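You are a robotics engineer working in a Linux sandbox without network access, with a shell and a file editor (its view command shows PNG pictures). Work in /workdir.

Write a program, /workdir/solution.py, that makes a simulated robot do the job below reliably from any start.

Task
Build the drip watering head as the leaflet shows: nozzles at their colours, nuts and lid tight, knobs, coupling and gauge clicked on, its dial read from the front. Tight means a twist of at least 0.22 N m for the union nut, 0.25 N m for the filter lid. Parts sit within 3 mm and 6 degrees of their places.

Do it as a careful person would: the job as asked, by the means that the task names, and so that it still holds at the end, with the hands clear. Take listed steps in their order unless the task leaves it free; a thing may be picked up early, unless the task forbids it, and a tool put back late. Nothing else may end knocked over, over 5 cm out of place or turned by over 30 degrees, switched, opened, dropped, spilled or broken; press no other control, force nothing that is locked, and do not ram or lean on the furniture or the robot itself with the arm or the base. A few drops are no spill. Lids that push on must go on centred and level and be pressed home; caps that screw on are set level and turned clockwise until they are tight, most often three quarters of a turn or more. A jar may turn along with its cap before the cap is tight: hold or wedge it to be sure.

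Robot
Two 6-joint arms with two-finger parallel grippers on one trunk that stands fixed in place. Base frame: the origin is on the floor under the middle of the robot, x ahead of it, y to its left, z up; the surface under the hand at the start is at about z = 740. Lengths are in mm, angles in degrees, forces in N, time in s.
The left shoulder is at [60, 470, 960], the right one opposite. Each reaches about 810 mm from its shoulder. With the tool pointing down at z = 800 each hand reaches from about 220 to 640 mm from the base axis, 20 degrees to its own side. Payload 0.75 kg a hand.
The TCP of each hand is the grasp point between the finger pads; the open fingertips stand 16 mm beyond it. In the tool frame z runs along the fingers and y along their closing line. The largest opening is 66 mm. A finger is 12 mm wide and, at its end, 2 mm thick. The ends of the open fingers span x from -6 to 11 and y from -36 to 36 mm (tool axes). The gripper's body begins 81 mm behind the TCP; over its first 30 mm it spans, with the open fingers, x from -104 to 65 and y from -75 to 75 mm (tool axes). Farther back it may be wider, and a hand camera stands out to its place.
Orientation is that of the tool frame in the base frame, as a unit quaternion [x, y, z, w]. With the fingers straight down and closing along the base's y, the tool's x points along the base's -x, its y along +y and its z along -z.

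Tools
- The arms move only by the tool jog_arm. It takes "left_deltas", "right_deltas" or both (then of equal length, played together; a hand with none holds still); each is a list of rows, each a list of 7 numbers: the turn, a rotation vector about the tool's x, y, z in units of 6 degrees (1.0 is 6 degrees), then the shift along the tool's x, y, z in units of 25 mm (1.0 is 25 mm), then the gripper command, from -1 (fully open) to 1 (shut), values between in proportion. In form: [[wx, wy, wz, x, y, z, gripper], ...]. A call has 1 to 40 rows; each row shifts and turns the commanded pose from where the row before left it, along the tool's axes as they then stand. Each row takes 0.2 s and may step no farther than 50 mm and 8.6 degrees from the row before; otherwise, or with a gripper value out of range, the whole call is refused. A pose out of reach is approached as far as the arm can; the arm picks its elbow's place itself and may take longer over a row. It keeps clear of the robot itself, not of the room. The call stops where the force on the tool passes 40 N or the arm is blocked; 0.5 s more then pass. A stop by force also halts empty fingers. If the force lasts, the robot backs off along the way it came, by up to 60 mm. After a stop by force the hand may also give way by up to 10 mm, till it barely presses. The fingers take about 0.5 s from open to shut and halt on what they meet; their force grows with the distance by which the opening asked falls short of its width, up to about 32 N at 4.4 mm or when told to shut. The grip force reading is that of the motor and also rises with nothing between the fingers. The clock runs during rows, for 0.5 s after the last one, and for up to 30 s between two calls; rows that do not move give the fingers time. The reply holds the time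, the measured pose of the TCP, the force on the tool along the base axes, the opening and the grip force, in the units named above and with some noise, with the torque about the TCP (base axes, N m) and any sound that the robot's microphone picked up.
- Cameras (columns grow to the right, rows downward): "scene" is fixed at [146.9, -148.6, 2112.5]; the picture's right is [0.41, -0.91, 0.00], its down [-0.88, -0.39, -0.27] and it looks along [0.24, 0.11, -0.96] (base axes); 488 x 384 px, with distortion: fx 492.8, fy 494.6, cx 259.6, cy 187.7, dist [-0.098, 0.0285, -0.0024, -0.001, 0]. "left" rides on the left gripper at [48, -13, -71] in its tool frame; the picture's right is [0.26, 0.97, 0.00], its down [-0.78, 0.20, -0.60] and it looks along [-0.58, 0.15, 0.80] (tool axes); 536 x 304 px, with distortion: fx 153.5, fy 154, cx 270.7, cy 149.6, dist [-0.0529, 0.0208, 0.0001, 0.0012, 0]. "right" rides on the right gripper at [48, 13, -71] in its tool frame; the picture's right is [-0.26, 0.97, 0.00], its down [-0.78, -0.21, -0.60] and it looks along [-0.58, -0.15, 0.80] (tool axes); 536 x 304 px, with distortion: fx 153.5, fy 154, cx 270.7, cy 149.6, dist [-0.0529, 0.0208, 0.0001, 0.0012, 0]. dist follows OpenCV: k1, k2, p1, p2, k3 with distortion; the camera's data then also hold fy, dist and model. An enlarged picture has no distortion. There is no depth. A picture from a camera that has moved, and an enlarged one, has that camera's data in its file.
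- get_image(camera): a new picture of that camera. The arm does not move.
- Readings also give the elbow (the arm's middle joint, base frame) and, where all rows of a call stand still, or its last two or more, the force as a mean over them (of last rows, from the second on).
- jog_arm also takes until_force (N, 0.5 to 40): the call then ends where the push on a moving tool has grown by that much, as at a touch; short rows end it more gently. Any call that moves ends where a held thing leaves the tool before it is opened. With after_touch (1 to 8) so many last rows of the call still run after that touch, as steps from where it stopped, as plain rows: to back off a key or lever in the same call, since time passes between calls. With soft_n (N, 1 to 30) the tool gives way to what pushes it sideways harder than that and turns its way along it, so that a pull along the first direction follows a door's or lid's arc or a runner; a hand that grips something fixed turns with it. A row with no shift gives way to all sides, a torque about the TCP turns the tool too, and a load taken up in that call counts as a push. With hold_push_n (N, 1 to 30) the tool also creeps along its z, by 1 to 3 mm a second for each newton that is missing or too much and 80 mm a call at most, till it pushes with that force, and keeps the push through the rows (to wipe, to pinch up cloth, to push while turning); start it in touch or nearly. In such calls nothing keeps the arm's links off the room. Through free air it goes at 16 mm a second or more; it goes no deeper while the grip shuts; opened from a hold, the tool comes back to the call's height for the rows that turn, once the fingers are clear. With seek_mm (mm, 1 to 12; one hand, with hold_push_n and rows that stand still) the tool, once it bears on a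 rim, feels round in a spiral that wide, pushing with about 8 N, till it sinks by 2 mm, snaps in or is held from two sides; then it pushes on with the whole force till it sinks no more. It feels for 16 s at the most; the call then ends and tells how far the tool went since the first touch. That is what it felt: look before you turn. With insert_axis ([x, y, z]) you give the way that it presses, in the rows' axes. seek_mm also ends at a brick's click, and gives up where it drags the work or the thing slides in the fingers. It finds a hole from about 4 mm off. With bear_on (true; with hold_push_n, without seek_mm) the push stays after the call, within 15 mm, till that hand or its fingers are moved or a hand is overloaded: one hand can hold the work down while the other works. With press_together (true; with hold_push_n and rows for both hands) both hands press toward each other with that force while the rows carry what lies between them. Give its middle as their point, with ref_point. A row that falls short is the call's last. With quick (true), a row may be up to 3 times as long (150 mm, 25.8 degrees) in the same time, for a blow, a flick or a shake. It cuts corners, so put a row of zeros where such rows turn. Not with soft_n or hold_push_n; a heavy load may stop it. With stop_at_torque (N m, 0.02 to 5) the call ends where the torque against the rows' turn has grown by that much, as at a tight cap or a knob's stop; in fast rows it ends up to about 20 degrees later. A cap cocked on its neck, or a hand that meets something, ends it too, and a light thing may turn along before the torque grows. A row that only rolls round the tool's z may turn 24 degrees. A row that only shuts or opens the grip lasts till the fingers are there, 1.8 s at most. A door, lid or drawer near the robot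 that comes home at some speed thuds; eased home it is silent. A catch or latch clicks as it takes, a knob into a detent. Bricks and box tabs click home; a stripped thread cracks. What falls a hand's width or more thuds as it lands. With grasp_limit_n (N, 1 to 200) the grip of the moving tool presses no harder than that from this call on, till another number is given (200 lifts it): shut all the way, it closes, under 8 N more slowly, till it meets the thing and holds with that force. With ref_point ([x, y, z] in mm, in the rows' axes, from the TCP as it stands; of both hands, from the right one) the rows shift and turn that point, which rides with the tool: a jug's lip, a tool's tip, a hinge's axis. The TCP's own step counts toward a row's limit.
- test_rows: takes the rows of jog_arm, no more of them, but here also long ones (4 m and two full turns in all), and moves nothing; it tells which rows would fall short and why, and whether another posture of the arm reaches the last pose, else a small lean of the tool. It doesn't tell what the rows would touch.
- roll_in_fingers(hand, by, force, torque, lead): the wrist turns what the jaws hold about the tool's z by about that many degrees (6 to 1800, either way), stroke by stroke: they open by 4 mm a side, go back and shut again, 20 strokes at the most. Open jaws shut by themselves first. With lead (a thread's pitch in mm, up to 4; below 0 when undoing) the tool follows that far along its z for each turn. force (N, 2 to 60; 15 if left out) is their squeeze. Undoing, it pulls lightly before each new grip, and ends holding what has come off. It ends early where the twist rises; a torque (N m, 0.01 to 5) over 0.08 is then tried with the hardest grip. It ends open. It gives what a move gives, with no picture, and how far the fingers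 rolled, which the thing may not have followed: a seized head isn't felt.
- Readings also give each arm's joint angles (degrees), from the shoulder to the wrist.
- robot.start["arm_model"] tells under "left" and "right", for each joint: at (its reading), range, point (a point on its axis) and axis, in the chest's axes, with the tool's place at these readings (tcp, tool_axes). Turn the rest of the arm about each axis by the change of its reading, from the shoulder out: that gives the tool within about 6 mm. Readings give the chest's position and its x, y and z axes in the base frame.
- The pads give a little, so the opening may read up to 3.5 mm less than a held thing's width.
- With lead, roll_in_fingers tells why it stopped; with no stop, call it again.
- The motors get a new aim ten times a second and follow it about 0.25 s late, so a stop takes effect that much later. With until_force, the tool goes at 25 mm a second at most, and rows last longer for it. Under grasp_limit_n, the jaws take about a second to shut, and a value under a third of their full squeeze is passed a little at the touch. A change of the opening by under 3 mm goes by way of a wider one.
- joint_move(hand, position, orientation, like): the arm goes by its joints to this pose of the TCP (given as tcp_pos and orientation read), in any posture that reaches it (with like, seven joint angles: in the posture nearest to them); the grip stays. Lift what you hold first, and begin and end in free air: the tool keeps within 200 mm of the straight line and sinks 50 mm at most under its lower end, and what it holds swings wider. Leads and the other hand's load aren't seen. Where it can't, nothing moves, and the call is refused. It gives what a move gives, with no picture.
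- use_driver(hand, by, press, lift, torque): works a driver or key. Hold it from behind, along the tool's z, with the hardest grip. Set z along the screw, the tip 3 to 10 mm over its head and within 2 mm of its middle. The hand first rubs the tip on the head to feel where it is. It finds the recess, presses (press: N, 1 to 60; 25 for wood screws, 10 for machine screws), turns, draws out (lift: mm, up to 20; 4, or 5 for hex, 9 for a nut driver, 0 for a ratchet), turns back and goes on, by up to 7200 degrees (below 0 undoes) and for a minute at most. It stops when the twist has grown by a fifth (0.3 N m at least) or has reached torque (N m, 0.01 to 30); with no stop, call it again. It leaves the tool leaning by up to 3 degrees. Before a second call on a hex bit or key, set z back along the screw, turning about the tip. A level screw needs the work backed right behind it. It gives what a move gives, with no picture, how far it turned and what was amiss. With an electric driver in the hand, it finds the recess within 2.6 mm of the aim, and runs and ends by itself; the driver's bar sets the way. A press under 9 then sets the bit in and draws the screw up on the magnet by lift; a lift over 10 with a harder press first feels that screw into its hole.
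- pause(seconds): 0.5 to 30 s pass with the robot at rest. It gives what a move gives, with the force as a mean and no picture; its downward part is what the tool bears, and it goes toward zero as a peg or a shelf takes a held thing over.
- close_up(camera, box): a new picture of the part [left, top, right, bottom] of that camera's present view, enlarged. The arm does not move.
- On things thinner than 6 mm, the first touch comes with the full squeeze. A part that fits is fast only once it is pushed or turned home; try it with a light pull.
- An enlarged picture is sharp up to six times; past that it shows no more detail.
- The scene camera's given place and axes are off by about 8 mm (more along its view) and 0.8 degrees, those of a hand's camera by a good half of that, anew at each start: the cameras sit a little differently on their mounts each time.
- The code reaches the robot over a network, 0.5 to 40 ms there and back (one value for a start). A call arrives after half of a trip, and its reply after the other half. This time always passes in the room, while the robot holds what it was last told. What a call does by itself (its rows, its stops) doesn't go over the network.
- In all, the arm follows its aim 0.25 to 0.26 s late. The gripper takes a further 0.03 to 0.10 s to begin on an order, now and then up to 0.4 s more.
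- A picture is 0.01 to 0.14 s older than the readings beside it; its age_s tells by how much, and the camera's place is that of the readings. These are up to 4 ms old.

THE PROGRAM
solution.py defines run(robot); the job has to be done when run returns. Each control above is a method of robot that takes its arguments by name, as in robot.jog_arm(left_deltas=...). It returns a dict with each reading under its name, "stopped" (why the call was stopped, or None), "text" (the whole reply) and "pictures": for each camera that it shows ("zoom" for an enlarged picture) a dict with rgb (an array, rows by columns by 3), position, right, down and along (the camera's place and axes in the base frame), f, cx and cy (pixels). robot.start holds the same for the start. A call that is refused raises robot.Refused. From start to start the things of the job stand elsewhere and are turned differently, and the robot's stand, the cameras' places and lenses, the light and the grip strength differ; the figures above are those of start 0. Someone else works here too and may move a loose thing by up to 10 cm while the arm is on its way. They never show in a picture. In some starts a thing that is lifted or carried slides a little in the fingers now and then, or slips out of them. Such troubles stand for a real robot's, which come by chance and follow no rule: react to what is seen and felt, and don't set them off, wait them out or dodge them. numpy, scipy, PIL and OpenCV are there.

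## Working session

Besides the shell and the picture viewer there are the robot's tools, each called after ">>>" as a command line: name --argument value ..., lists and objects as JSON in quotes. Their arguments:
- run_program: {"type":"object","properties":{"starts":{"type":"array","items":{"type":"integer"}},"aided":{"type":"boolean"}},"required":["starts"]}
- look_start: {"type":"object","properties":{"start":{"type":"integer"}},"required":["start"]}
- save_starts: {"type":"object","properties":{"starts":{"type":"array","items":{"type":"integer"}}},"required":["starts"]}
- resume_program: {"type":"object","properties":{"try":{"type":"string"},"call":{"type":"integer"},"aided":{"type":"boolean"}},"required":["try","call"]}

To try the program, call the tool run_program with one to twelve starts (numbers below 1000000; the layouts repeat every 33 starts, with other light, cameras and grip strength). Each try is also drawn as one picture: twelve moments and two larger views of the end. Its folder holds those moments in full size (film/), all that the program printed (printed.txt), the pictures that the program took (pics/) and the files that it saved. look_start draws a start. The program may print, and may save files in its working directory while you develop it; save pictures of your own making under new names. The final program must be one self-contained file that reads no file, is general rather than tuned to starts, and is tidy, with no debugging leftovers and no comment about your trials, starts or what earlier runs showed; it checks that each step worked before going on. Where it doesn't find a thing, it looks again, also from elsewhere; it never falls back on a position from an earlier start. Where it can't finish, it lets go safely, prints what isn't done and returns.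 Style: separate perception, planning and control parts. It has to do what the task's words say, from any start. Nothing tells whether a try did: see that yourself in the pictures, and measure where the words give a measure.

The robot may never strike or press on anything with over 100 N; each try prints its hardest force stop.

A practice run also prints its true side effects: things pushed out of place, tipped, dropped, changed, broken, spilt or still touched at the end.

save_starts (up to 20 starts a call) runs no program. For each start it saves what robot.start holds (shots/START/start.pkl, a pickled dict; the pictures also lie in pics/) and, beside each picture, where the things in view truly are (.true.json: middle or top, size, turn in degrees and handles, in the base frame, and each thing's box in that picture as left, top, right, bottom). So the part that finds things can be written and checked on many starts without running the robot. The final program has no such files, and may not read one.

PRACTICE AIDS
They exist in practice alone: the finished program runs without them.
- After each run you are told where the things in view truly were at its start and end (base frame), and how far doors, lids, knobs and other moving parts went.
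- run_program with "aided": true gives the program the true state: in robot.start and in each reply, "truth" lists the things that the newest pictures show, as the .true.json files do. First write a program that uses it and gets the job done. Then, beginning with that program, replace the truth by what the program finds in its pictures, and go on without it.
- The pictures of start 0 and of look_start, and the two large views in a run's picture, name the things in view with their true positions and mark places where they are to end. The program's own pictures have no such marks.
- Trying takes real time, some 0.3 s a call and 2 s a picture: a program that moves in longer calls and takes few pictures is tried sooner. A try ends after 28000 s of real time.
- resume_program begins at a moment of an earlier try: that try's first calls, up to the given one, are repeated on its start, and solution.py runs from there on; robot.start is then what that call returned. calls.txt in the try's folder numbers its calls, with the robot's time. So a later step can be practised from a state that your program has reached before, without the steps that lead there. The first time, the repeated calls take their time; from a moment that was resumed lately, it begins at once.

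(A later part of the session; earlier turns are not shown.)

```bash
cd /workdir && cat src/40_calibration* src/50_planning*
```

```text
# ======================================================================================
# Perception: where the hands, their cameras and the plate truly are
# ======================================================================================

def picture_pose(picture):
    axes = np.column_stack([picture["right"], picture["down"], picture["along"]])
    return pose(picture["position"], Rotation.from_matrix(axes).as_matrix())


def read_pose(reply, hand):
    return pose(reply[hand + "_tcp_pos"], Rotation.from_quat(reply[hand + "_orientation"]).as_matrix())


@dataclass(eq=False)
class Mark:
    """A thing that stands still at a known height while it is looked at."""
    x: float
    y: float
    z: float
    yaw: float = 0.0

    @property
    def pose(self):
        return flat_pose(self.x, self.y, self.z, self.yaw)


class Calibration:
    """Learns from sightings of marks how far each arm lies from its readings.

    For each arm it keeps the joints' zero errors, their give under the arm's weight, and a turn of
    the camera about the fingertips.
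    """

    SPREAD = np.array([2.0, 2.0, 2.0, 4.0, 2.5, 4.0] + [0.02, 0.15, 0.5, 0.7, 0.7, 0.02] + [0.35] * 3)
    NOISE = np.array([0.35] * 3 + [0.1] * 3)

    def __init__(self, start):
        chest = np.array(start["chest position"])
        self.arms = {h: Kinematics(start["arm_model"][h], chest) for h in HANDS}
        self.mounts = {h: inverse(read_pose(start, h)) @ picture_pose(start["pictures"][h]) for h in HANDS}
        self.errors = {h: np.zeros(len(self.SPREAD)) for h in HANDS}
        self.sightings = {h: [] for h in HANDS}

    def joint_errors(self, hand, angles):
        return self.errors[hand][:6] + self.errors[hand][6:12] * self.arms[hand].weight_torques(angles)

    def read_angles(self, hand, true):
        """The readings at which an arm's joints stand at true angles."""
        return true - self.joint_errors(hand, true - self.arms[hand].errors)

    def mount(self, hand):
        return moved(pose(FINGERTIP), np.r_[0, 0, 0, self.errors[hand][12:]]) @ pose(-FINGERTIP) @ self.mounts[hand]

    def add_sighting(self, hand, angles, mark, seen):
        """Takes in a mark's pose as the camera saw it. The first sightings and the latest ones are kept."""
        sightings = self.sightings[hand]
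        sightings.append((angles, self.arms[hand].weight_torques(angles), mark, seen))
        if len(sightings) > 24:
            del sightings[10]
        for _ in range(4):
            if self.refine() < 0.2:
                break
        self.arms[hand].errors = self.joint_errors(hand, angles)

    def refine(self):
        """One step of robust least squares over all sightings; gives the step's size."""
        n = len(self.SPREAD)
        marks = list(dict.fromkeys(sighting[2] for hand in HANDS for sighting in self.sightings[hand]))
        stiffness = np.r_[np.tile(self.SPREAD ** -2, 2), np.full(3 * len(marks), 1e-4)]
        normal = np.diag(stiffness)
        pull = -stiffness * np.r_[self.errors["left"], self.errors["right"], np.zeros(3 * len(marks))]
        for side, hand in enumerate(HANDS):
            errors, mount = self.errors[hand], self.mount(hand)
            for angles, torques, mark, seen in self.sightings[hand]:
                tool, joints = self.arms[hand].jacobian(angles + errors[:6] + errors[6:12] * torques, FINGERTIP)
                miss = twist_between(tool @ pose(FINGERTIP), mark.pose @ inverse(mount @ seen) @ pose(FINGERTIP)) / self.NOISE
                jacobian, first = np.zeros((6, len(stiffness))), n * side
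                jacobian[:, first:first + 12] = np.c_[joints, joints * torques]
                jacobian[3:, first + 12:first + n] = tool[:3, :3]
                first = 2 * n + 3 * marks.index(mark)
                jacobian[:2, first:first + 2] = -np.eye(2)
                jacobian[:, first + 2] = -np.r_[np.radians(np.cross(UP, carry(tool, FINGERTIP) - mark.pose[:3, 3])), UP]
                jacobian /= self.NOISE[:, None]
                trust = max(0.02, 1 / (1 + miss @ miss / 25))
                normal += trust * jacobian.T @ jacobian
                pull += trust * jacobian.T @ miss
        step = np.linalg.solve(normal, pull)
        for side, hand in enumerate(HANDS):
            self.errors[hand] += step[side * n:side * n + n]
        for mark, (x, y, yaw) in zip(marks, step[2 * n:].reshape(-1, 3)):
            mark.x, mark.y, mark.yaw = mark.x + x, mark.y + y, mark.yaw + yaw
        return np.abs(step[:2 * n]).max()


def find_mount(picture, mount, gap):
    """Where the camera sits on the hand, from its picture of the open fingertips."""
    shape, tips = finger_shape(gap), pose(turn=tool_turn(0))
    shape.lines = [(a - FINGERTIP, b - FINGERTIP) for a, b in shape.lines]
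    view, fits = View(picture, tips @ pose(-FINGERTIP) @ mount), []
    for depth in (-7, 0, 7):
        start, _ = slide(view, shape, shifted(tips, depth * unit(view.eye)), 16, 0.8)
        fits.append(fit_edges(view, shape, start, [8, 8, 8, 0.4, 0.4, 0.4], 1.5, prior=tips, worth=40))
    best = max(fits, key=lambda fit: fit.score)
    return pose(FINGERTIP) @ inverse(best.pose) @ view.camera, best.score


# ======================================================================================
# Planning
# ======================================================================================

@dataclass
class Bench:
    """What is known of the things on the table."""
    plate: Mark = None
    seats: list = field(default_factory=list)       # in the order of the leaflet
    loose: list = field(default_factory=list)       # parts that lie about
    boards: list = field(default_factory=list)      # the near and far corners of boxes that hold the boards
    last_seen: dict = field(default_factory=dict)   # where a part of each kind went missing
    back: float = 700.0                             # from here on the leaflet may lean

    @property
    def open_seats(self):
        return [seat for seat in self.seats if not seat.done]

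    def place(self, seat, z=0.0):
        return carry(self.plate.pose, (seat.x, seat.y, z))

    def mounted(self, without=None):
        return [Part(seat.kind, self.plate.pose @ seat.at(seat.height))
                for seat in self.seats if seat.height is not None and seat is not without]

    def beneath(self, seat):
        """The parts that lie open to view on the same fitting, while this one is not there yet."""
        below = [other for other in self.seats if other.done and (other.x, other.y) == (seat.x, seat.y)]
        return [] if seat.height is not None else below[-1:] if seat.kind is NUT else below

    def solids(self, without=None):
        """The cylinders that the parts fill, but for one loose part or one seat's."""
        return np.vstack([NO_SOLIDS] + [part.solids for part in self.loose + self.mounted(without) if part is not without])

    def missing(self):
        """The kinds of the parts that are still needed and have not been seen well."""
        needed = Counter(seat.kind for seat in self.seats if seat.height is None)
        return needed - Counter(part.kind for part in self.loose if part.score > WELL_SEEN)

    def outline_boards(self):
        for kit in KITS:
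            hulls = [part.hull[:, :2] for part in self.loose if part.kind in kit and part.score > WELL_SEEN]
            if hulls:
                low, high = np.vstack(hulls).min(0) - (40, 55), np.vstack(hulls).max(0) + (40, 55)
                outward = np.array([0, 300 * np.sign(low[1] + high[1])])
                self.boards.append((np.minimum(low, low + outward), np.maximum(high, high + outward)))
        self.back = max([carry(self.plate.pose, PLATE_CORNERS)[:, 0].max() + 30] + [high[0] for _, high in self.boards])

    def board_overlap(self, points):
        """How deep level points reach into the boxes of the boards."""
        return max([-1e3] + [np.minimum(points - low, high - points).min(-1).max() for low, high in self.boards])


class Room:
    """How high things stand over each spot of the table, for things grown sideways by several margins."""

    CELL, COLUMNS, ROWS = 2.0, 550, 800

    def __init__(self, bench, without=None):
        solids = bench.solids(without)
        if bench.plate:
            solids = np.vstack([solids, PLATE.solids(bench.plate.pose)])
        lean = length(unit(solids[:, 3:6] - solids[:, :3])[:, :2])
        tops = solids[:, [2, 5]].max(1) + lean * solids[:, 6]
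        self.heights = {}
        for margin in (2, 7, 16):
            leaflet = 2 * (np.arange(self.COLUMNS) * self.CELL + margin - bench.back).clip(min=0)
            heights = self.heights[margin] = np.tile(np.float32(TABLE + leaflet), (self.ROWS, 1))
            for low, high in bench.boards if margin > 2 else ():
                cv2.rectangle(heights, *self.cells([low, high]).tolist(), BOARD, -1)
            if bench.plate:
                slab = carry(bench.plate.pose, PLATE_CORNERS + margin * np.sign(PLATE_CORNERS))
                cv2.fillConvexPoly(heights, self.cells(slab), TABLE + PLATE_SIZE[2])
            heights[:, :round((STAND_FRONT + margin / 2) / self.CELL)] = STAND_TOP
            for k in tops.argsort():
                width = round(2 * (solids[k, 6] + margin) / self.CELL)
                cv2.line(heights, *self.cells([solids[k, :3], solids[k, 3:6]]).tolist(), tops[k], width)

    def cells(self, points):
        cells = np.asarray(points)[:, :2] / self.CELL + (0.5, self.ROWS / 2 + 0.5)
        return cells.clip(0, (self.COLUMNS - 1, self.ROWS - 1)).astype(np.int32)

    def clearance(self, points, margin):
        """How far the points stay above all things."""
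        columns, rows = self.cells(points).T
        return (points[:, 2] - self.heights[margin][rows, columns]).min()

    def cost(self, chain, tool, gap):
        """How awkward a pose of a hand is: infinite where it is out of reach or touches something."""
        if tool[2, 2] > -0.55 or chain.span(tool) > chain.REACH - 13:
            return np.inf
        fingers, hand = carry(tool, finger_skin(gap)), carry(tool, HAND_SKIN)
        if self.clearance(fingers, 2) < 0 or self.clearance(hand, 7) < 4:
            return np.inf
        crowding = max(0, -self.clearance(fingers, 7) - 8) + max(0, 20 - self.clearance(hand, 16))
        return reach_cost(chain, tool) + 0.12 * crowding

    def way(self, chain, start, goal, skin):
        """Postures that lift a hand, take it across over all things and lower it into the goal."""
        for level in np.arange(min(start[2, 3], goal[2, 3]), TABLE + 260, 15) if goal[2, 3] < TABLE + 260 else [0]:
            ends = [drawn_in(chain, shifted(tool, UP * max(0, level - tool[2, 3]))) for tool in (start, goal)]
            across = np.vstack([carry(chain.forward(angles), skin) for angles in np.linspace(*ends, 16)])
            if across[:, 2].min() > BOARD + 60 and self.clearance(across, 16) > 18:
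                break
        steep = [drawn_in(chain, shifted(tool, UP * np.clip(level - tool[2, 3], 0, 20))) for tool in (start, goal)]
        return [steep[0], *ends, steep[1], drawn_in(chain, goal)]


def reach_cost(chain, tool):
    """How awkward a pose is for an arm. The robot keeps clear of its stand by its readings, so these count too."""
    angles, span = chain.backward(tool), chain.span(tool)
    if angles is None or angles[4] < 24:
        return np.inf
    if tool[0, 3] < STAND_FRONT + 150:
        x, _, z = carry(chain.forward(angles - chain.errors), HAND_SKIN).T
        if ((x < STAND_FRONT + 5) & (z < STAND_TOP + 5)).any():
            return np.inf
    lean = angle_between(tool[:3, 2], -UP)
    return ((max(0, span - 555) / 15) ** 2 + (max(0, 300 - span) / 40) ** 2 + (lean / 22) ** 2
            + (angles[3] / 45) ** 2 + (angles[5] / 140) ** 2 + (max(0, abs(angles[5]) - 150) / 6) ** 2)


def drawn_in(chain, tool):
    """The posture for a pose, or for the nearest one toward the shoulder that is within reach."""
    inward = unit((chain.shoulder - tool[:3, 3]) * (1, 1, 0))
    for way, tilt in itertools.product(range(0, 120, 6), (0, 4, -4)):
        angles = chain.backward(moved(tool, np.r_[way * inward, tilt * np.cross(UP, inward)]))
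        if angles is not None:
            return angles
    raise Trouble(f"no posture near {tool[:3, 3].round()}")


def innermost(chain):
    """How near to the robot a hand can still turn a nut."""
    angles = drawn_in(chain, pose((250, 0, TABLE + 60), tool_turn(0)))
    return STAND_FRONT + 62 + max(0, (chain.forward(angles) - chain.forward(angles - chain.errors))[0, 3])


def parking(chain):
    side = np.sign(chain.shoulder[1])
    return pose((300, 400 * side, TABLE + 240), tool_turn(-15 * side))


def viewpoint(chain, mount, target, distance, pitch=0, turn=0):
    """A pose in which the hand's camera sees a target from a distance, clear of the fingers; None if there is none."""
    sight = unit(np.r_[-0.18 * unit(mount[:2, 3]), 1])
    for less, lean in itertools.product((1, 0.8, 0.6), range(pitch, 56, 5)):
        axes = tool_turn(heading(target - chain.shoulder) + turn, lean)
        tool = pose(target - axes @ (mount[:3, 3] + less * distance * sight), axes)
        tool = shifted(tool, tool[:3, 2] * min(0, (TABLE + 150 - tool[2, 3]) / tool[2, 2]))
        if chain.span(tool) < chain.REACH - 14 and chain.backward(tool) is not None:
            return tool
    return None


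# --- Taking a part from one place to another ------------------------------------------

YAWS = np.arange(0, 360, 15)


@dataclass
class Transfer:
    cost: float = np.inf
    hand: str = None
    hold: np.ndarray = None     # the part's pose in the tool's frame
    twist: np.ndarray = None    # how the part's frame is turned first to suit the hand
    target: np.ndarray = None   # the pose into which it is put


def cheapest(transfers):
    return min(transfers, key=lambda transfer: transfer.cost, default=Transfer())


def opening(kind):
    return 9 if kind is GASKET else min(66, kind.grip_width + 18)


def holds(kind, pitches):
    """Poses that a part may have in the hand. The gasket is taken by its wall."""
    for pitch, side in itertools.product(pitches, (-1, 1) if kind is GASKET else (0,)):
        axes = tool_turn(0, pitch)
        yield inverse(pose((0, side * (GASKET_WALL + 0.8), kind.grip_height + 3) - axes @ PAD, axes))


def twists(part):
    """The turns of a part's frame that leave it as it looks, and after which level jaws can close on it."""
    if abs(part.pose[2, 2]) > 0.7:
        return [flat_pose(0, 0, 0, yaw) for yaw in YAWS]
    level = flat_pose(0, 0, 0, heading(part.pose[2]))
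    ends = [level] + [level @ pose(2 * part.kind.middle, rot((0, 180, 0)))] * part.kind.reversible
    return [end @ flat_pose(0, 0, 0, yaw) for end in ends for yaw in (0, 180)]


def wall_costs(chain, tools):
    """The gasket's wall is best taken where it is highest, with the jaws closing across the arm, which is exact that way."""
    outward = unit((tools[:, :3, 3] - chain.shoulder) * (1, 1, 0))
    return 0.5 * (tools[:, 2, 3].max() - tools[:, 2, 3]) + 4 * (tools[:, :3, 1] * outward).sum(1) ** 2


class Planner:
    """Chooses the hand, the grip and the places for each move."""

    EASY = 12.0         # a transfer that costs less needs no stop on the way
    STOP = 6.0          # the cost of a stop on the way

    def __init__(self, bench, chains):
        self.bench, self.chains = bench, chains

    def transfer(self, room, part, targets, pitches, matched=False):
        """The easiest way to bring a part into one of the target poses; if matched, into the one of its own turn."""
        turns, gap, best = twists(part), opening(part.kind), Transfer()
        for (hand, chain), hold in itertools.product(self.chains.items(), holds(part.kind, pitches)):
            tools = [part.pose @ turn @ inverse(hold) for turn in turns]
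            take = np.array([room.cost(chain, tool, gap) for tool in tools])
            if part.kind is GASKET:
                take += wall_costs(chain, np.array(tools))
            if take.min() < best.cost:
                put = np.array([room.cost(chain, target @ inverse(hold), gap - 8) for target in targets])
                i, k = [(take + put).argmin()] * 2 if matched else (take.argmin(), put.argmin())
                best = cheapest([best, Transfer(take[i] + put[k], hand, hold, turns[i], targets[k])])
        return best

    def to_seat(self, part, seat, room=None):
        if not part.upright:
            return Transfer()
        targets = [self.bench.plate.pose @ seat.at(seat.rest + 4, yaw - part.dial) for yaw in YAWS]
        pitches = range(0, int(part.kind.steepest) + 1, 5)
        return self.transfer(room or Room(self.bench, part), part, targets, pitches, matched=part.kind is GAUGE)

    def free_spots(self, room, kind, near, keep_out=None):
        """Places on the bare table, far enough from all things, the handiest first."""
        spots, around = [], np.vstack([circle(kind.radius + r, TABLE + 1, 24) for r in (-8, 10, 28)])
        for spot in lattice((255, 575, 9), (-440, 440, 23), (0, 0, 1)):
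            outside = keep_out is None or cv2.pointPolygonTest(keep_out, tuple(spot[:2]), True) < -70
            if outside and room.clearance(around + spot, 7) > 0:
                spots.append(spot)
        chosen = []
        reaches = np.array([[length((spot - chain.shoulder)[:2]) for chain in self.chains.values()] for spot in spots])
        for unease in (abs(reaches[:, 0] - 400), abs(reaches[:, 1] - 400), reaches.max(1) / 2) if spots else ():
            unease = unease + 0.15 * length(np.array(spots)[:, :2] - near[:2])
            chosen += [k for k in unease.argsort()[:2] if k not in chosen]
        return [spots[k] for k in chosen]

    def to_table(self, part, seat=None, keep_out=None):
        """The easiest way to set a part on the table, upright if that can be done, and then handy for its seat."""
        room, kind = Room(self.bench, part), part.kind
        pitches = range(0, 46, 5) if part.upright else range(-180, 180, 5)
        spots = self.free_spots(room, kind, part.centre, keep_out)
        for lean in (0,) if part.upright else (0, 90):
            transfers = []
            for x, y, _ in spots:
                targets = [kind.resting(x, y, TABLE, rot(UP * yaw) @ rot((0, way * lean, 0)))
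                           for yaw in YAWS for way in ((1, -1) if lean else (1,))]
                transfer = self.transfer(room, part, targets, pitches)
                if transfer.cost < np.inf and seat and not lean:
                    staged = Part(kind, transfer.target, dial=part.dial - heading(transfer.twist[:, 0]))
                    transfer.cost += min(self.to_seat(staged, seat, room).cost, 40)
                transfers.append(transfer)
            if cheapest(transfers).cost < np.inf:
                break
        return cheapest(transfers)

    def next_move(self, part, seat):
        """A transfer that brings a part nearer to its seat, and whether it ends there."""
        direct = self.to_seat(part, seat)
        if direct.cost > self.EASY:
            staged = self.to_table(part, seat)
            if staged.cost + self.STOP < direct.cost:
                return staged, False
        if direct.cost == np.inf:
            raise Trouble(f"no way to take the {part.kind.name} at {part.centre.round()}")
        return direct, True

    def to_rest(self, hand, load, near):
        """Where a part that is in the hand already is best set down: upright, if the hold allows it."""
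        room, chain, kind = Room(self.bench), self.chains[hand], load.kind
        spots = self.free_spots(room, kind, near)
        upright, as_held = [rot(UP * yaw) for yaw in YAWS], [tool_turn(yaw, 10) @ load.pose[:3, :3] for yaw in YAWS]
        for turns, drop in itertools.product((upright, as_held), (0, 4, 10)):
            targets = [kind.resting(x, y, TABLE + drop, turn) for x, y, _ in spots for turn in turns]
            best = cheapest(Transfer(room.cost(chain, target @ inverse(load.pose), opening(kind) - 8), target=target)
                            for target in targets)
            if best.cost < np.inf:
                return best.target
        raise Trouble(f"no place to put the {kind.name} down")

    def screwing(self, place):
        """The hand that turns a nut or a lid."""
        return min(self.chains, key=lambda hand: length((place - self.chains[hand].shoulder)[:2]))

    def pressing(self, seat):
        """The hand, and its pose on the plate, that presses a part home from above."""
        room, (gap, top) = Room(self.bench, seat), PRESSED[seat.kind]
        place, presses = self.bench.place(seat, seat.home + top), []
        clear, steepest = UP * max(0, seat.rim + 4 - seat.home - top), 20 if seat.kind in RINGS else 40
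        for (hand, chain), pitch, turn in itertools.product(self.chains.items(), range(0, steepest + 1, 5), range(-90, 91, 15)):
            yaw = heading(place - chain.shoulder) + turn
            tool = pose(place, tool_turn(yaw, pitch)) @ pose(-FINGERTIP)
            cost = room.cost(chain, shifted(tool, clear), gap) + max(0, chain.span(tool) - 530) / 15
            if seat.high_side is not None:
                cost += 20 * np.cos(np.radians(yaw - self.bench.plate.yaw - seat.high_side)) ** 2
            presses.append(Transfer(cost, hand, target=tool))
        if cheapest(presses).cost == np.inf:
            raise Trouble(f"no way to press the {seat.kind.name} home")
        return cheapest(presses).hand, inverse(self.bench.plate.pose) @ cheapest(presses).target

    # --- Bringing the plate within reach ----------------------------------------------

    def plate_cost(self, plate, limits):
        """How awkward the work that is left would be with the plate in a pose, and whether it could be done."""
        corners = carry(plate, PLATE_CORNERS)[:, :2]
        border = np.linspace(corners, np.roll(corners, 1, 0), 12).reshape(-1, 2)
        cost = 0.4 * max(0, TABLE_FRONT + 8 - corners[:, 0].min()) + 0.3 * max(0, self.bench.board_overlap(border))
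        feasible = True
        for seat in self.bench.open_seats:
            place = carry(plate, (seat.x, seat.y, 0))
            reaches = {hand: length((place - chain.shoulder)[:2]) for hand, chain in self.chains.items()}
            sides = [np.sign(part.centre[1]) for part in self.bench.loose if part.kind is seat.kind]
            pitch = max(0, reaches["left" if sum(sides) > 0 else "right"] - 560) / 3.4
            cost += min((pitch / 22) ** 2 + 0.5 * max(0, pitch - seat.kind.steepest), 5)
            if seat.fastening == "screw":
                hand = self.screwing(place)
                cost += (max(0, reaches[hand] - 555) / 10) ** 2 + (max(0, limits[hand] + 5 - place[0]) / 6) ** 2
                feasible &= reaches[hand] < 579 and place[0] > limits[hand] - 5
        return cost, feasible

    def plate_goal(self):
        """The shift that brings the plate where it is best worked on, or None if it stands well enough."""
        plate, limits = self.bench.plate.pose, {hand: innermost(chain) for hand, chain in self.chains.items()}
        shifts = lattice((270, 450, 19), (-120, 120, 25), (TABLE, TABLE, 1)) - plate[:3, 3]
        costs = np.array([self.plate_cost(shifted(plate, shift), limits)[0] for shift in shifts]) + 0.01 * length(shifts)
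        cost, feasible = self.plate_cost(plate, limits)
        best = shifts[costs.argmin()]
        return None if (feasible and cost < costs.min() + 5) or length(best) < 8 else best

    def swept(self, shift):
        """The level outline of the plate's way."""
        corners = carry(self.bench.plate.pose, PLATE_CORNERS)
        return cv2.convexHull(np.vstack([corners, corners + shift, corners + shift * (1, 0, 0)])[:, :2].astype(np.float32))

    def next_stroke(self, shift):
        """The first part of a shift of the plate: it is drawn out between the boards before it goes sideways."""
        corners = carry(self.bench.plate.pose, PLATE_CORNERS)[:, :2]
        border = np.linspace(corners, np.roll(corners, 1, 0), 24).reshape(-1, 2)
        overlaps = [self.bench.board_overlap(border + share * shift[:2]) for share in np.linspace(0, 1, 12)]
        if max(overlaps) > max(overlaps[0], overlaps[-1], 0) + 4 and abs(shift[0]) > 15:
            shift = shift * (1, 0, 0)
        return shift / np.ceil(length(shift) / 150)

    def pulling_grips(self, shift):
        """For each hand a pose and an opening at one of the plate's posts, from which both can shift it."""
        room, plate, options = Room(self.bench), self.bench.plate.pose, {hand: [] for hand in HANDS}
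        for (hand, chain), (x, y, radius) in itertools.product(self.chains.items(), PLATE_POSTS):
            grips, gap = [], 2 * radius + 15
            for (z, shallow), pitch, turn in itertools.product(((26, 0), (33, 0.7), (41, 4)), (5, 15, 25, 35, 42),
                                                               range(-45, 46, 15)):
                post = carry(plate, (x, y, z))
                axes = tool_turn(heading(post - chain.shoulder) + turn, pitch)
                tool = pose(post - axes @ FINGERTIP, axes)
                cost = room.cost(chain, tool, gap)
                if cost < np.inf:
                    cost += 0.5 * reach_cost(chain, shifted(tool, shift)) + shallow - 0.7 * (pitch / 22) ** 2
                    grips.append((cost, tool, gap))
            options[hand] += sorted(grips, key=lambda grip: grip[0])[:12]
        pairs = [(a[0] + b[0] + 2 * self.pull_softness((a[1], b[1]), shift), a, b)
                 for a, b in itertools.product(*options.values()) if length((a[1] - b[1])[:3, 3]) > 100]
        for cost, *grips in sorted(pairs, key=lambda pair: pair[0]):
            left, right = (carry(tool, np.vstack([HAND_SKIN, finger_skin(gap)[::5]])) for _, tool, gap in grips)
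            if cost < np.inf and cdist(left, right).min() > 28:
                return {hand: grip[1:] for hand, grip in zip(HANDS, grips)}
        raise Trouble("the hands cannot both get hold of the plate")

    def pull_softness(self, tools, shift):
        """The mm per N by which two arms give when they pull the plate: each is stiff only toward its shoulder."""
        stiffness = np.zeros((3, 3))
        for tool, chain in zip(tools, self.chains.values()):
            lever, out = (carry(tool, FINGERTIP) - self.bench.plate.pose[:3, 3])[:2], unit((tool[:3, 3] - chain.shoulder)[:2])
            wrench = np.vstack([np.eye(2), (-lever[1], lever[0])])
            stiffness += wrench @ (np.eye(2) / 11 + np.outer(out, out) / 1.7) @ wrench.T
        pull = np.r_[unit(shift[:2]), 0]
        return pull @ np.linalg.solve(stiffness, pull)
```

```bash
cd /workdir && cat src/60_control* src/70_lookout*
```

```text
# ======================================================================================
# Control
# ======================================================================================

class Stopped(Trouble):
    """The robot ended a move by itself."""


class Arm:
    """Moves one hand to true poses, allowing for the give and the friction of its joints."""

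    SCATTER = np.array([0.08, 0.15, 0.15, 0.12, 0.12, 0.15])    # degrees by which a small step may miss
    REVERSAL = np.array([0.4, 4.0, 1.5, 0.4, 0.4, 0.4])         # how much worse it is where it turns back
    STIFFNESS = np.array([0.75, 4.6, 4.0, 0.18, 0.65, 0.18])    # N m per degree

    def __init__(self, body, hand):
        self.body, self.hand, self.chain = body, hand, body.calibration.arms[hand]
        self.lens = body.robot.start["pictures"][hand]
        self.grip, self.load, self.load_gap = -1.0, None, 0.0      # the load is a part in the tool's frame
        self.read(body.robot.start)
        self.forget_command()

    def read(self, reply):
        """Takes the readings; the pose is told more finely than the joint angles, so both are used."""
        angles = np.array(reply[self.hand + "_joint angles"])[Kinematics.JOINTS]
        tool, jacobian = self.chain.jacobian(angles)
        noise = np.array([0.1] * 3 + [0.06] * 3)
        jacobian, miss = jacobian / noise[:, None], twist_between(tool, read_pose(reply, self.hand)) / noise
        self.angles = angles + np.linalg.solve(jacobian.T @ jacobian + np.eye(6) / 0.04 ** 2, jacobian.T @ miss)
        self.gap, self.force = reply[self.hand + "_finger_gap"], length(reply[self.hand + "_wrist_force"])

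    def forget_command(self):
        self.command, self.lead, self.way = self.angles.copy(), np.zeros(6), np.zeros(6)

    @property
    def true_angles(self):
        return self.angles + self.body.calibration.joint_errors(self.hand, self.angles)

    @property
    def tool(self):
        return self.chain.forward(self.true_angles)

    @property
    def camera(self):
        return self.tool @ self.body.calibration.mount(self.hand)

    @property
    def held(self):
        return self.load.carried(self.tool)

    @property
    def holding(self):
        return self.load is not None and self.gap > max(self.load_gap - 6, 0.4 * self.load_gap)

    def trail(self, angles, way):
        """How far the joints stay behind their command when they have last moved that way."""
        load = self.chain.weight_torques(angles)[1]
        friction = np.array([0.13, 0.17 + 0.08 * load, 0.28, 0.11, 0.18, 0.1])
        return way * friction + (0, 0.55 - 0.13 * load, 0, 0, 0, 0)

    def rows_to(self, command):
        """One row, or as many as it takes, to a command for the joints."""
        step = inverse(self.chain.forward(self.command)) @ self.chain.forward(command)
        turn = rotvec(step[:3, :3])
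        if length(turn) > 8.4 or length(step[:3, 3]) > 49:
            return self.rows_to((self.command + command) / 2) + self.rows_to(command)
        self.command = command
        return [[*(turn / 6), *(step[:3, 3] / 25), self.grip]]

    def still(self, count):
        return [[0.0] * 6 + [self.grip]] * count

    def rows_through(self, postures, give=0):
        """Rows that take the joints through true angles."""
        rows, last = [], self.angles
        for true in postures:
            angles = self.body.calibration.read_angles(self.hand, true)
            self.way = np.where(abs(angles - last) > 0.015, np.sign(angles - last), self.way)
            rows += self.rows_to(angles + self.lead + self.trail(angles, self.way) + give)
            last = angles
        return rows

    def posture(self, goal):
        angles = self.chain.backward(goal)
        if angles is None:
            raise Trouble(f"the {self.hand} hand cannot reach {goal[:3, 3].round()}")
        return angles

    def way_through(self, corners, pace):
        """Postures through the given ones, about `pace` mm apart, with a soft start and end."""
        corners = np.array([self.true_angles, *corners])
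        tools = [self.chain.forward(angles) for angles in corners]
        steps = [max(length(twist_between(a, b)[:3]) / pace, 1e-6) for a, b in zip(tools, tools[1:])]
        marks = np.r_[0, np.cumsum(np.maximum(steps, np.abs(np.diff(corners, axis=0)).max(1) / 7))]
        count = int(marks[-1]) + 1 + 2 * (marks[-1] > 0.3)
        speeds = np.minimum(np.minimum(np.arange(count) + 1.5, count - np.arange(count) - 0.3), 3)
        if speeds.max() * marks[-1] > 1.15 * speeds.sum():
            speeds = np.insert(speeds, count // 2, speeds.max())
        stops = np.cumsum(speeds) / speeds.sum() * marks[-1]
        return np.column_stack([np.interp(stops, marks, joint) for joint in corners.T])

    def straight(self, goals):
        """Postures on straight lines through the goals."""
        corners, postures = [self.tool, *goals], []
        for a, b in zip(corners, corners[1:]):
            twist = twist_between(a, b)
            count = int(max(length(twist[:3]) / 15, length(twist[3:]) / 5)) + 1
            postures += [self.posture(moved(a, twist * k / count)) for k in range(1, count + 1)]
        return postures

    def relax(self):
        """Rows that take the strain off the shoulder and the elbow, which would otherwise creep on."""
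        way = self.way * (1, 0, 0, 1, 1, 1)
        command = self.command + self.trail(self.angles, way) - self.trail(self.angles, self.way)
        self.way = way
        return self.still(1) + self.rows_to(command)

    def learn_lead(self, share):
        """Beyond its trail, a joint that has just moved shows the lead that it needs."""
        self.lead += share * (self.command - self.angles - self.trail(self.angles, self.way) - self.lead)

    def move(self, *goals, pace=30.0, rest=True):
        self.body.move({self: self.straight(goals)}, pace, rest)

    def nudge(self, goal, point, slack):
        """One small step of those joints that help to bring a point of the tool to its place in the goal.

        `slack` is the twist by which it may miss. Returns False where no step is worth making.
        """
        tool, jacobian = self.chain.jacobian(self.true_angles, point)
        jacobian = jacobian / np.array(slack)[:, None]
        miss = twist_between(tool @ pose(point), goal @ pose(point)) / slack
        risk = ((jacobian * self.SCATTER) ** 2).sum(0)
        best, step = miss @ miss - 1, None
        for use in itertools.product((0, 1), repeat=6):
            part = jacobian * use
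            trial = np.linalg.solve(part.T @ part + np.eye(6) * 1e-3, part.T @ miss)
            cost = length(miss - part @ trial) ** 2 + risk @ (use * np.where(trial * self.way > 0, 0.3, self.REVERSAL))
            if cost < best:
                best, step = cost, trial
        if step is None:
            return False
        way = np.where(step != 0, np.sign(step), self.way)
        command = self.command + step + self.trail(self.angles, way) - self.trail(self.angles, self.way)
        self.way = way
        rows = self.rows_to(command - 0.4 * step) + self.rows_to(command)
        self.body.play({self: rows + (self.relax() if step[1:3].any() else [])})
        self.learn_lead(0.4)
        return True

    def settle(self, goal, point=FINGERTIP, slack=(0.2, 0.2, 0.5, 0.5, 0.5, 1.0), tries=10):
        """Brings the tool to a pose near by; gives the twist that is left."""
        for _ in range(tries):
            if not self.nudge(goal, point, slack):
                break
        return twist_between(self.tool @ pose(point), goal @ pose(point))

    def creep(self, goal, push=0.0, point=FINGERTIP):
        """One slow move to a pose near by, where it may meet something; `push` is a further force downward."""
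        step = self.posture(goal) - self.true_angles
        worthwhile = abs(step) > self.SCATTER
        self.way = self.way * worthwhile
        postures = self.way_through([self.true_angles + step * worthwhile], 4)
        self.body.play({self: self.rows_through(postures, self.give_for(-push * UP, point))})

    def sink(self, goal, point=FINGERTIP):
        """Lowers the tool into a pose without passing it, and presses little if something is in the way."""
        aim = 2.5
        for _ in range(4):
            above = carry(self.tool, point)[2] - carry(goal, point)[2]
            if above < 0.5:
                break
            aim = aim if above > aim + 3 else max(min(0, aim - 0.7 * above), -1.5)
            self.creep(shifted(goal, UP * aim))

    def ease(self, push=0.0):
        """Rows that take all strain off the arm where it stands, but for a push downward."""
        self.way = np.zeros(6)
        command = self.angles + self.lead + self.trail(self.angles, self.way) + self.give_for(-push * UP, FINGERTIP)
        return self.rows_to((self.command + command) / 2) + self.rows_to(command)

    @property
    def rolled(self):
        """The last joint's angle, counted clockwise as seen from above."""
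        return self.chain.sense * self.angles[5]

    @property
    def roll_lag(self):
        return self.chain.sense * self.command[5] - self.rolled

    def roll(self, by, step, **options):
        """Turns the last joint on; tells whether it went all the way."""
        count = int(np.ceil(abs(by) / step))
        self.command = self.command + np.eye(6)[5] * self.chain.sense * by
        rows = [[0, 0, by / count / 6, 0, 0, 0, self.grip]] * count
        stopped = self.body.call("jog_arm", **{self.hand + "_deltas": rows}, **options)["stopped"]
        if stopped:
            self.forget_command()
        return not stopped

    def give_for(self, force, point):
        """By how much the joints must be commanded on to push with a force at a point of the tool."""
        _, jacobian = self.chain.jacobian(self.true_angles, point)
        return np.degrees(jacobian[:3]).T @ force / 1000 / self.STIFFNESS

    def open_to(self, gap, **options):
        self.grip = float(np.clip(1 - gap / 33, -1, 1))
        return self.body.play({self: self.still(1)}, **options)

    def picture(self, box):
        box = [int(round(side)) for side in box]
        return self.body.robot.close_up(camera=self.hand, box=box)["pictures"]["zoom"]

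    def look(self, points, border=6):
        """An enlarged view of the hand's camera that takes in the points."""
        camera, lens = self.camera, self.lens
        local = carry(inverse(camera), points)
        flat = (local[:, :2] / np.maximum(local[:, 2:], 1)).clip(-2, 2)
        r2, (k1, k2) = (flat ** 2).sum(1, keepdims=True).clip(max=4), lens["dist"][:2]
        pixels = flat * (1 + k1 * r2 + k2 * r2 ** 2) * lens["f"] + (lens["cx"], lens["cy"])
        size = np.array(lens["rgb"].shape[1::-1])
        low, high = (pixels.min(0) - border).clip(0, size), (pixels.max(0) + border).clip(0, size)
        half = size / 2 * np.clip(((high - low) / size).max(), 1 / 6, 1)
        middle = ((low + high) / 2).clip(half, size - half)
        return View(self.picture([*(middle - half), *(middle + half)]), camera, self.tool, self.gap)


class Body:
    """The robot: both arms and what is known of them."""

    def __init__(self, robot):
        self.robot, self.calibration = robot, Calibration(robot.start)
        self.arms = {hand: Arm(self, hand) for hand in HANDS}
        self.latched = False        # whether a catch was last heard to take, not to come off

    def call(self, name, **arguments):
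        try:
            reply = getattr(self.robot, name)(**arguments)
        except self.robot.Refused as refusal:
            for arm in self.arms.values():
                arm.forget_command()
            raise Trouble(f"{name} was refused: {refusal}") from refusal
        for arm in self.arms.values():
            arm.read(reply)
        sounds = " ".join(line for line in reply["text"].split("\n") if line.startswith("heard"))
        for sound in re.findall("snap|click|pop", sounds):
            self.latched = sound != "pop"
        return reply

    def play(self, rows, **options):
        """Plays rows for one arm or both; a stop is a trouble."""
        count = max(map(len, rows.values()))
        rows = {arm: some + arm.still(count - len(some)) for arm, some in rows.items()}
        for first in range(0, count, 40):
            deltas = {arm.hand + "_deltas": np.array(some[first:first + 40]).tolist() for arm, some in rows.items()}
            reply = self.call("jog_arm", **deltas, **options)
            if reply["stopped"]:
                for arm in rows:
                    arm.forget_command()
                raise Stopped(reply["stopped"])
        for arm in rows:
            if arm.load and not arm.holding:
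                raise Trouble(f"the {arm.load.kind.name} slipped out of the hand")
        return reply

    def move(self, postures, pace=30.0, rest=True):
        """Moves one arm or both at once, each through its own postures."""
        self.play({arm: arm.rows_through(arm.way_through(some, pace)) + (arm.relax() if rest else [])
                   for arm, some in postures.items()})
        for arm in postures:
            arm.learn_lead(0.8)

    def travel(self, goals, room):
        """Takes hands over all things into their poses; a hand with no goal goes out of the way first."""
        for arm in self.arms.values():
            if arm not in goals and length((arm.tool - parking(arm.chain))[:3, 3]) > 40:
                self.move({arm: self.way(arm, parking(arm.chain), room)})
        self.move({arm: self.way(arm, goal, room) for arm, goal in goals.items()},
                  pace=22 if any(arm.load for arm in goals) else 32)

    @staticmethod
    def way(arm, goal, room):
        skin = np.vstack([finger_skin(arm.gap)[::3], HAND_SKIN[::2]] + ([arm.load.hull] if arm.load else []))
        return room.way(arm.chain, arm.tool, goal, skin)

    def park(self, room):
        self.travel({arm: parking(arm.chain) for arm in self.arms.values()}, room)


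# ======================================================================================
# Control: taking the cameras where they are needed
# ======================================================================================

def around(centre, radius, below, above):
    return np.vstack([circle(radius, z, 8) for z in (-below, above)]) + centre


class Lookout:
    """Keeps the bench and the calibration up to date."""

    def __init__(self, body, bench):
        self.body, self.bench, self.calibration = body, bench, body.calibration
        self.votes = np.zeros((3, 3))

    def arm_for(self, point, favourite=None):
        """The arm that is nearer to a point, unless the favourite is about as near."""
        return min(self.body.arms.values(), key=lambda arm: length(point - arm.chain.shoulder) - 110 * (arm is favourite))

    def go_and_look(self, arm, target, distance, width, pitch=0, turn=0):
        """A view of the given half width of a target, from a distance; None if the arm cannot give one."""
        goal = viewpoint(arm.chain, self.calibration.mount(arm.hand), target, distance, pitch, turn)
        if goal is None:
            return None
        self.body.travel({arm: goal}, Room(self.bench))
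        return arm.look(target + np.outer((-width, width), arm.camera[:3, 0]), border=0)

    def obstacles(self, arm, without=None):
        return np.vstack([self.bench.solids(without)] + ([arm.held.solids] if arm.load else []))

    # --- The plate --------------------------------------------------------------------

    def take_plate(self, arm, view, fit, fresh):
        """Takes in a sighting of the plate; `fresh` if it may have moved since the last one."""
        if fresh:
            self.bench.plate = Mark(*fit.pose[:2, 3], TABLE, heading(fit.pose[:, 0]))
        seen = inverse(view.camera) @ fit.pose
        self.calibration.add_sighting(arm.hand, arm.angles, self.bench.plate, seen)
        return arm.camera @ seen

    def see_plate(self, arm, view, fresh=False):
        """The plate's pose as a close view shows it."""
        others = self.obstacles(arm)
        fit = fit_plate(view, self.bench.plate.pose, 2.5, others)
        if fit.score < 0.68:
            wider = [fit_plate(view, self.bench.plate.pose, reach, others) for reach in (5, 25)]
            fit = max([fit] + [fit_plate(view, trial.pose, 2.5, others) for trial in wider], key=lambda fit: fit.score)
        if fit.score < 0.55 or fit.points < 60:
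            raise Trouble("the plate is not seen where it was")
        jump = length(carry(fit.pose, PLATE_CORNERS) - carry(self.bench.plate.pose, PLATE_CORNERS)).min()
        return self.take_plate(arm, view, fit, fresh or jump > 4)

    def locate_plate(self):
        """Looks for the plate where it was, and then all over the table."""
        known = self.bench.plate
        targets = [(known.x, known.y)] if known else []
        targets += [(470, 20), (580, 20), (340, 20), (470, 180), (470, -150), (300, 180), (300, -150)]
        for turn, (x, y) in itertools.product((0, 30), targets):
            target = np.array([x, y, TABLE + 25])
            arm = self.arm_for(target)
            view, others = self.go_and_look(arm, target, 440, 310, 10, turn), self.obstacles(arm)
            if view is None:
                continue
            fits = [find_plate(view, others)] + ([fit_plate(view, known.pose, 40, others)] if known else [])
            fit = max(fits, key=lambda fit: fit.score)
            if fit.score > 0.72 and fit.points > 150:
                self.bench.plate = Mark(*fit.pose[:2, 3], TABLE, heading(fit.pose[:, 0]))
                return
        raise Trouble("the plate is not to be found")

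    def sight_plate(self, arm, views):
        """Looks at the whole plate from several sides, which teaches the arm where it is; gives how many views were good."""
        good = 0
        for distance, pitch, turn in views:
            view = self.go_and_look(arm, self.bench.plate.pose[:3, 3] + 30 * UP, distance, 240, pitch, turn)
            if view is None:
                continue
            fit = fit_plate(view, self.bench.plate.pose, 50, self.obstacles(arm))
            fit = fit_plate(view, fit.pose, 2.5, self.obstacles(arm))
            if fit.score > 0.72:
                self.votes += label_votes(view, fit.pose)
                self.take_plate(arm, view, fit, fresh=False)
                good += 1
        return good

    def calibrate(self):
        """Finds each camera on its hand, and each arm's errors."""
        for arm in self.body.arms.values():
            picture = arm.picture([170, 80, 370, 200])
            self.calibration.mounts[arm.hand], _ = find_mount(picture, self.calibration.mounts[arm.hand], arm.gap)
        self.locate_plate()
        for arm in self.body.arms.values():
            if self.sight_plate(arm, [(380, 25, 0), (300, 20, -30), (280, 30, 25), (260, 12, 0)]) < 3:
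                raise Trouble(f"the {arm.hand} camera does not show the plate well")

    def label_colours(self):
        orders = itertools.permutations(range(3))
        return [list(NOZZLES)[k] for k in max(orders, key=lambda order: self.votes[range(3), order].sum())]

    # --- The loose parts --------------------------------------------------------------

    def take_parts(self, view):
        """Takes in the parts that a view shows; of two in one place the better seen one stays."""
        bench = self.bench
        found = find_parts(view, KINDS, [carry(bench.plate.pose, PLATE_HULL)] + [part.hull for part in bench.mounted()])
        old = [part for part in bench.loose
               if not view.shows(part.hull).all() or colour_share(view, part.kind, part.pose) > 0.1]
        bench.loose = []
        for part in sorted(old + found, key=lambda part: -part.score):
            apart = (length((part.centre - other.centre)[:2]) > max(0.8 * (part.kind.radius + other.kind.radius), 20)
                     for other in bench.loose)
            if all(apart) and part.centre[0] < bench.back + 60:
                bench.loose.append(part)

    def search(self, near, views, kind=None):
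        """Looks over the table, outward from a place, till all the parts needed, or those of one kind, are known."""
        def wanting():
            return kind in self.bench.missing() if kind else self.bench.missing()

        for part in self.bench.loose:
            part.score = min(part.score, 0.7)
        arm = None
        for pitch, turn in ((5, 0), (20, 35)):
            cells = lattice((220, 730, 18), (-570, 570, 39), (BOARD + 10, BOARD + 10, 1))
            cells = cells[np.argsort(length((cells - near)[:, :2]) + 400 * (cells[:, 1] * near[1] < -60 * abs(near[1])))]
            for _ in range(views):
                if not (len(cells) and wanting()):
                    break
                target = cells[(abs(cells - cells[0])[:, :2] < (130, 220)).all(1)].mean(0) / 2 + cells[0] / 2
                arm, covered = self.arm_for(target, arm), length(cells - cells[0]) < 40
                view = self.go_and_look(arm, target, 360, 250, pitch, turn - 0.5 * heading(target - arm.chain.shoulder))
                if view is not None:
                    self.take_parts(view)
                    covered |= np.all([view.shows(cells + offset) for offset in around(0, 42, 10, 30)], axis=0)
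                cells = cells[~covered]

    def see_part(self, arm, part, reach):
        """Brings a part's pose up to date from where the hand stands; tells whether it was found."""
        view = arm.look(around(part.centre, part.kind.radius + reach, *[part.kind.height / 2] * 2))
        fit = fit_resting(view, part, reach, np.vstack([self.obstacles(arm, part), PLATE.solids(self.bench.plate.pose)]))
        if fit.score > 0.5:
            part.pose, part.score = fit.pose, max(part.score, fit.score)
            self.see_dial(view, part, part.pose)
        return fit.score > 0.5

    def see_held(self, arm, sure=True):
        """Brings the hold up to date; `sure` if the part has been seen in it before."""
        view = arm.look(around(arm.held.centre, arm.load.kind.radius + 6, *[arm.load.kind.height / 2 + 4] * 2))
        fit = fit_held(view, arm.load, sure)
        if fit.score < 0.4:
            raise Trouble(f"the {arm.load.kind.name} is not seen between the fingers")
        arm.load.pose = inverse(view.tool) @ fit.pose
        self.see_dial(view, arm.load, fit.pose)

    @staticmethod
    def see_dial(view, part, at):
        if part.kind is GAUGE and at[2, 2] > 0.7:
            dial, match = read_dial(view, at)
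            part.dial = dial if match > 0.35 else part.dial

    # --- The parts on the plate -------------------------------------------------------

    def seat_views(self, seat, arm):
        """Views of a seat, each with the plate's pose in it: from where the arm stands, if one is given, and from elsewhere."""
        for pitch, turn in [(None, None)] * bool(arm) + [(0, 0), (10, 35), (10, -35)]:
            middle = self.bench.place(seat, seat.height + seat.kind.height / 2)
            if pitch is not None:
                arm = self.arm_for(middle, arm)
                goal = viewpoint(arm.chain, self.calibration.mount(arm.hand), middle, 150, pitch, turn)
                if goal is None:
                    continue
                self.body.travel({arm: goal}, Room(self.bench))
            view = arm.look(around(middle, 50, 25, seat.kind.height / 2 + 5))
            plate = self.see_plate(arm, view)
            view.camera = arm.camera
            yield view, plate

    def see_seated(self, seat, arm=None):
        """Tells whether a part is on its seat. If not, the seat counts as empty and the part as loose or as missing."""
        fits = []
        for view, plate in self.seat_views(seat, arm):
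            fits.append(fit_seated(view, seat, plate, self.bench.solids(seat)))
            there, flat = judge_seat(view, seat, plate, fits[-1])
            if there:
                if seat.fastening == "none":
                    seat.fast, seat.done = flat, seat.done and flat
                if seat.kind is GASKET:
                    seat.high_side = heading((inverse(plate) @ fits[-1].pose)[2])
                return True
        best = max(fits, key=lambda fit: fit.score, default=Fit(None))
        if best.score > WELL_SEEN and not seat.turned:
            self.bench.loose.append(Part(seat.kind, best.pose, best.score))
        self.bench.last_seen[seat.kind] = self.bench.place(seat, BOARD)
        seat.empty()
        return False
```

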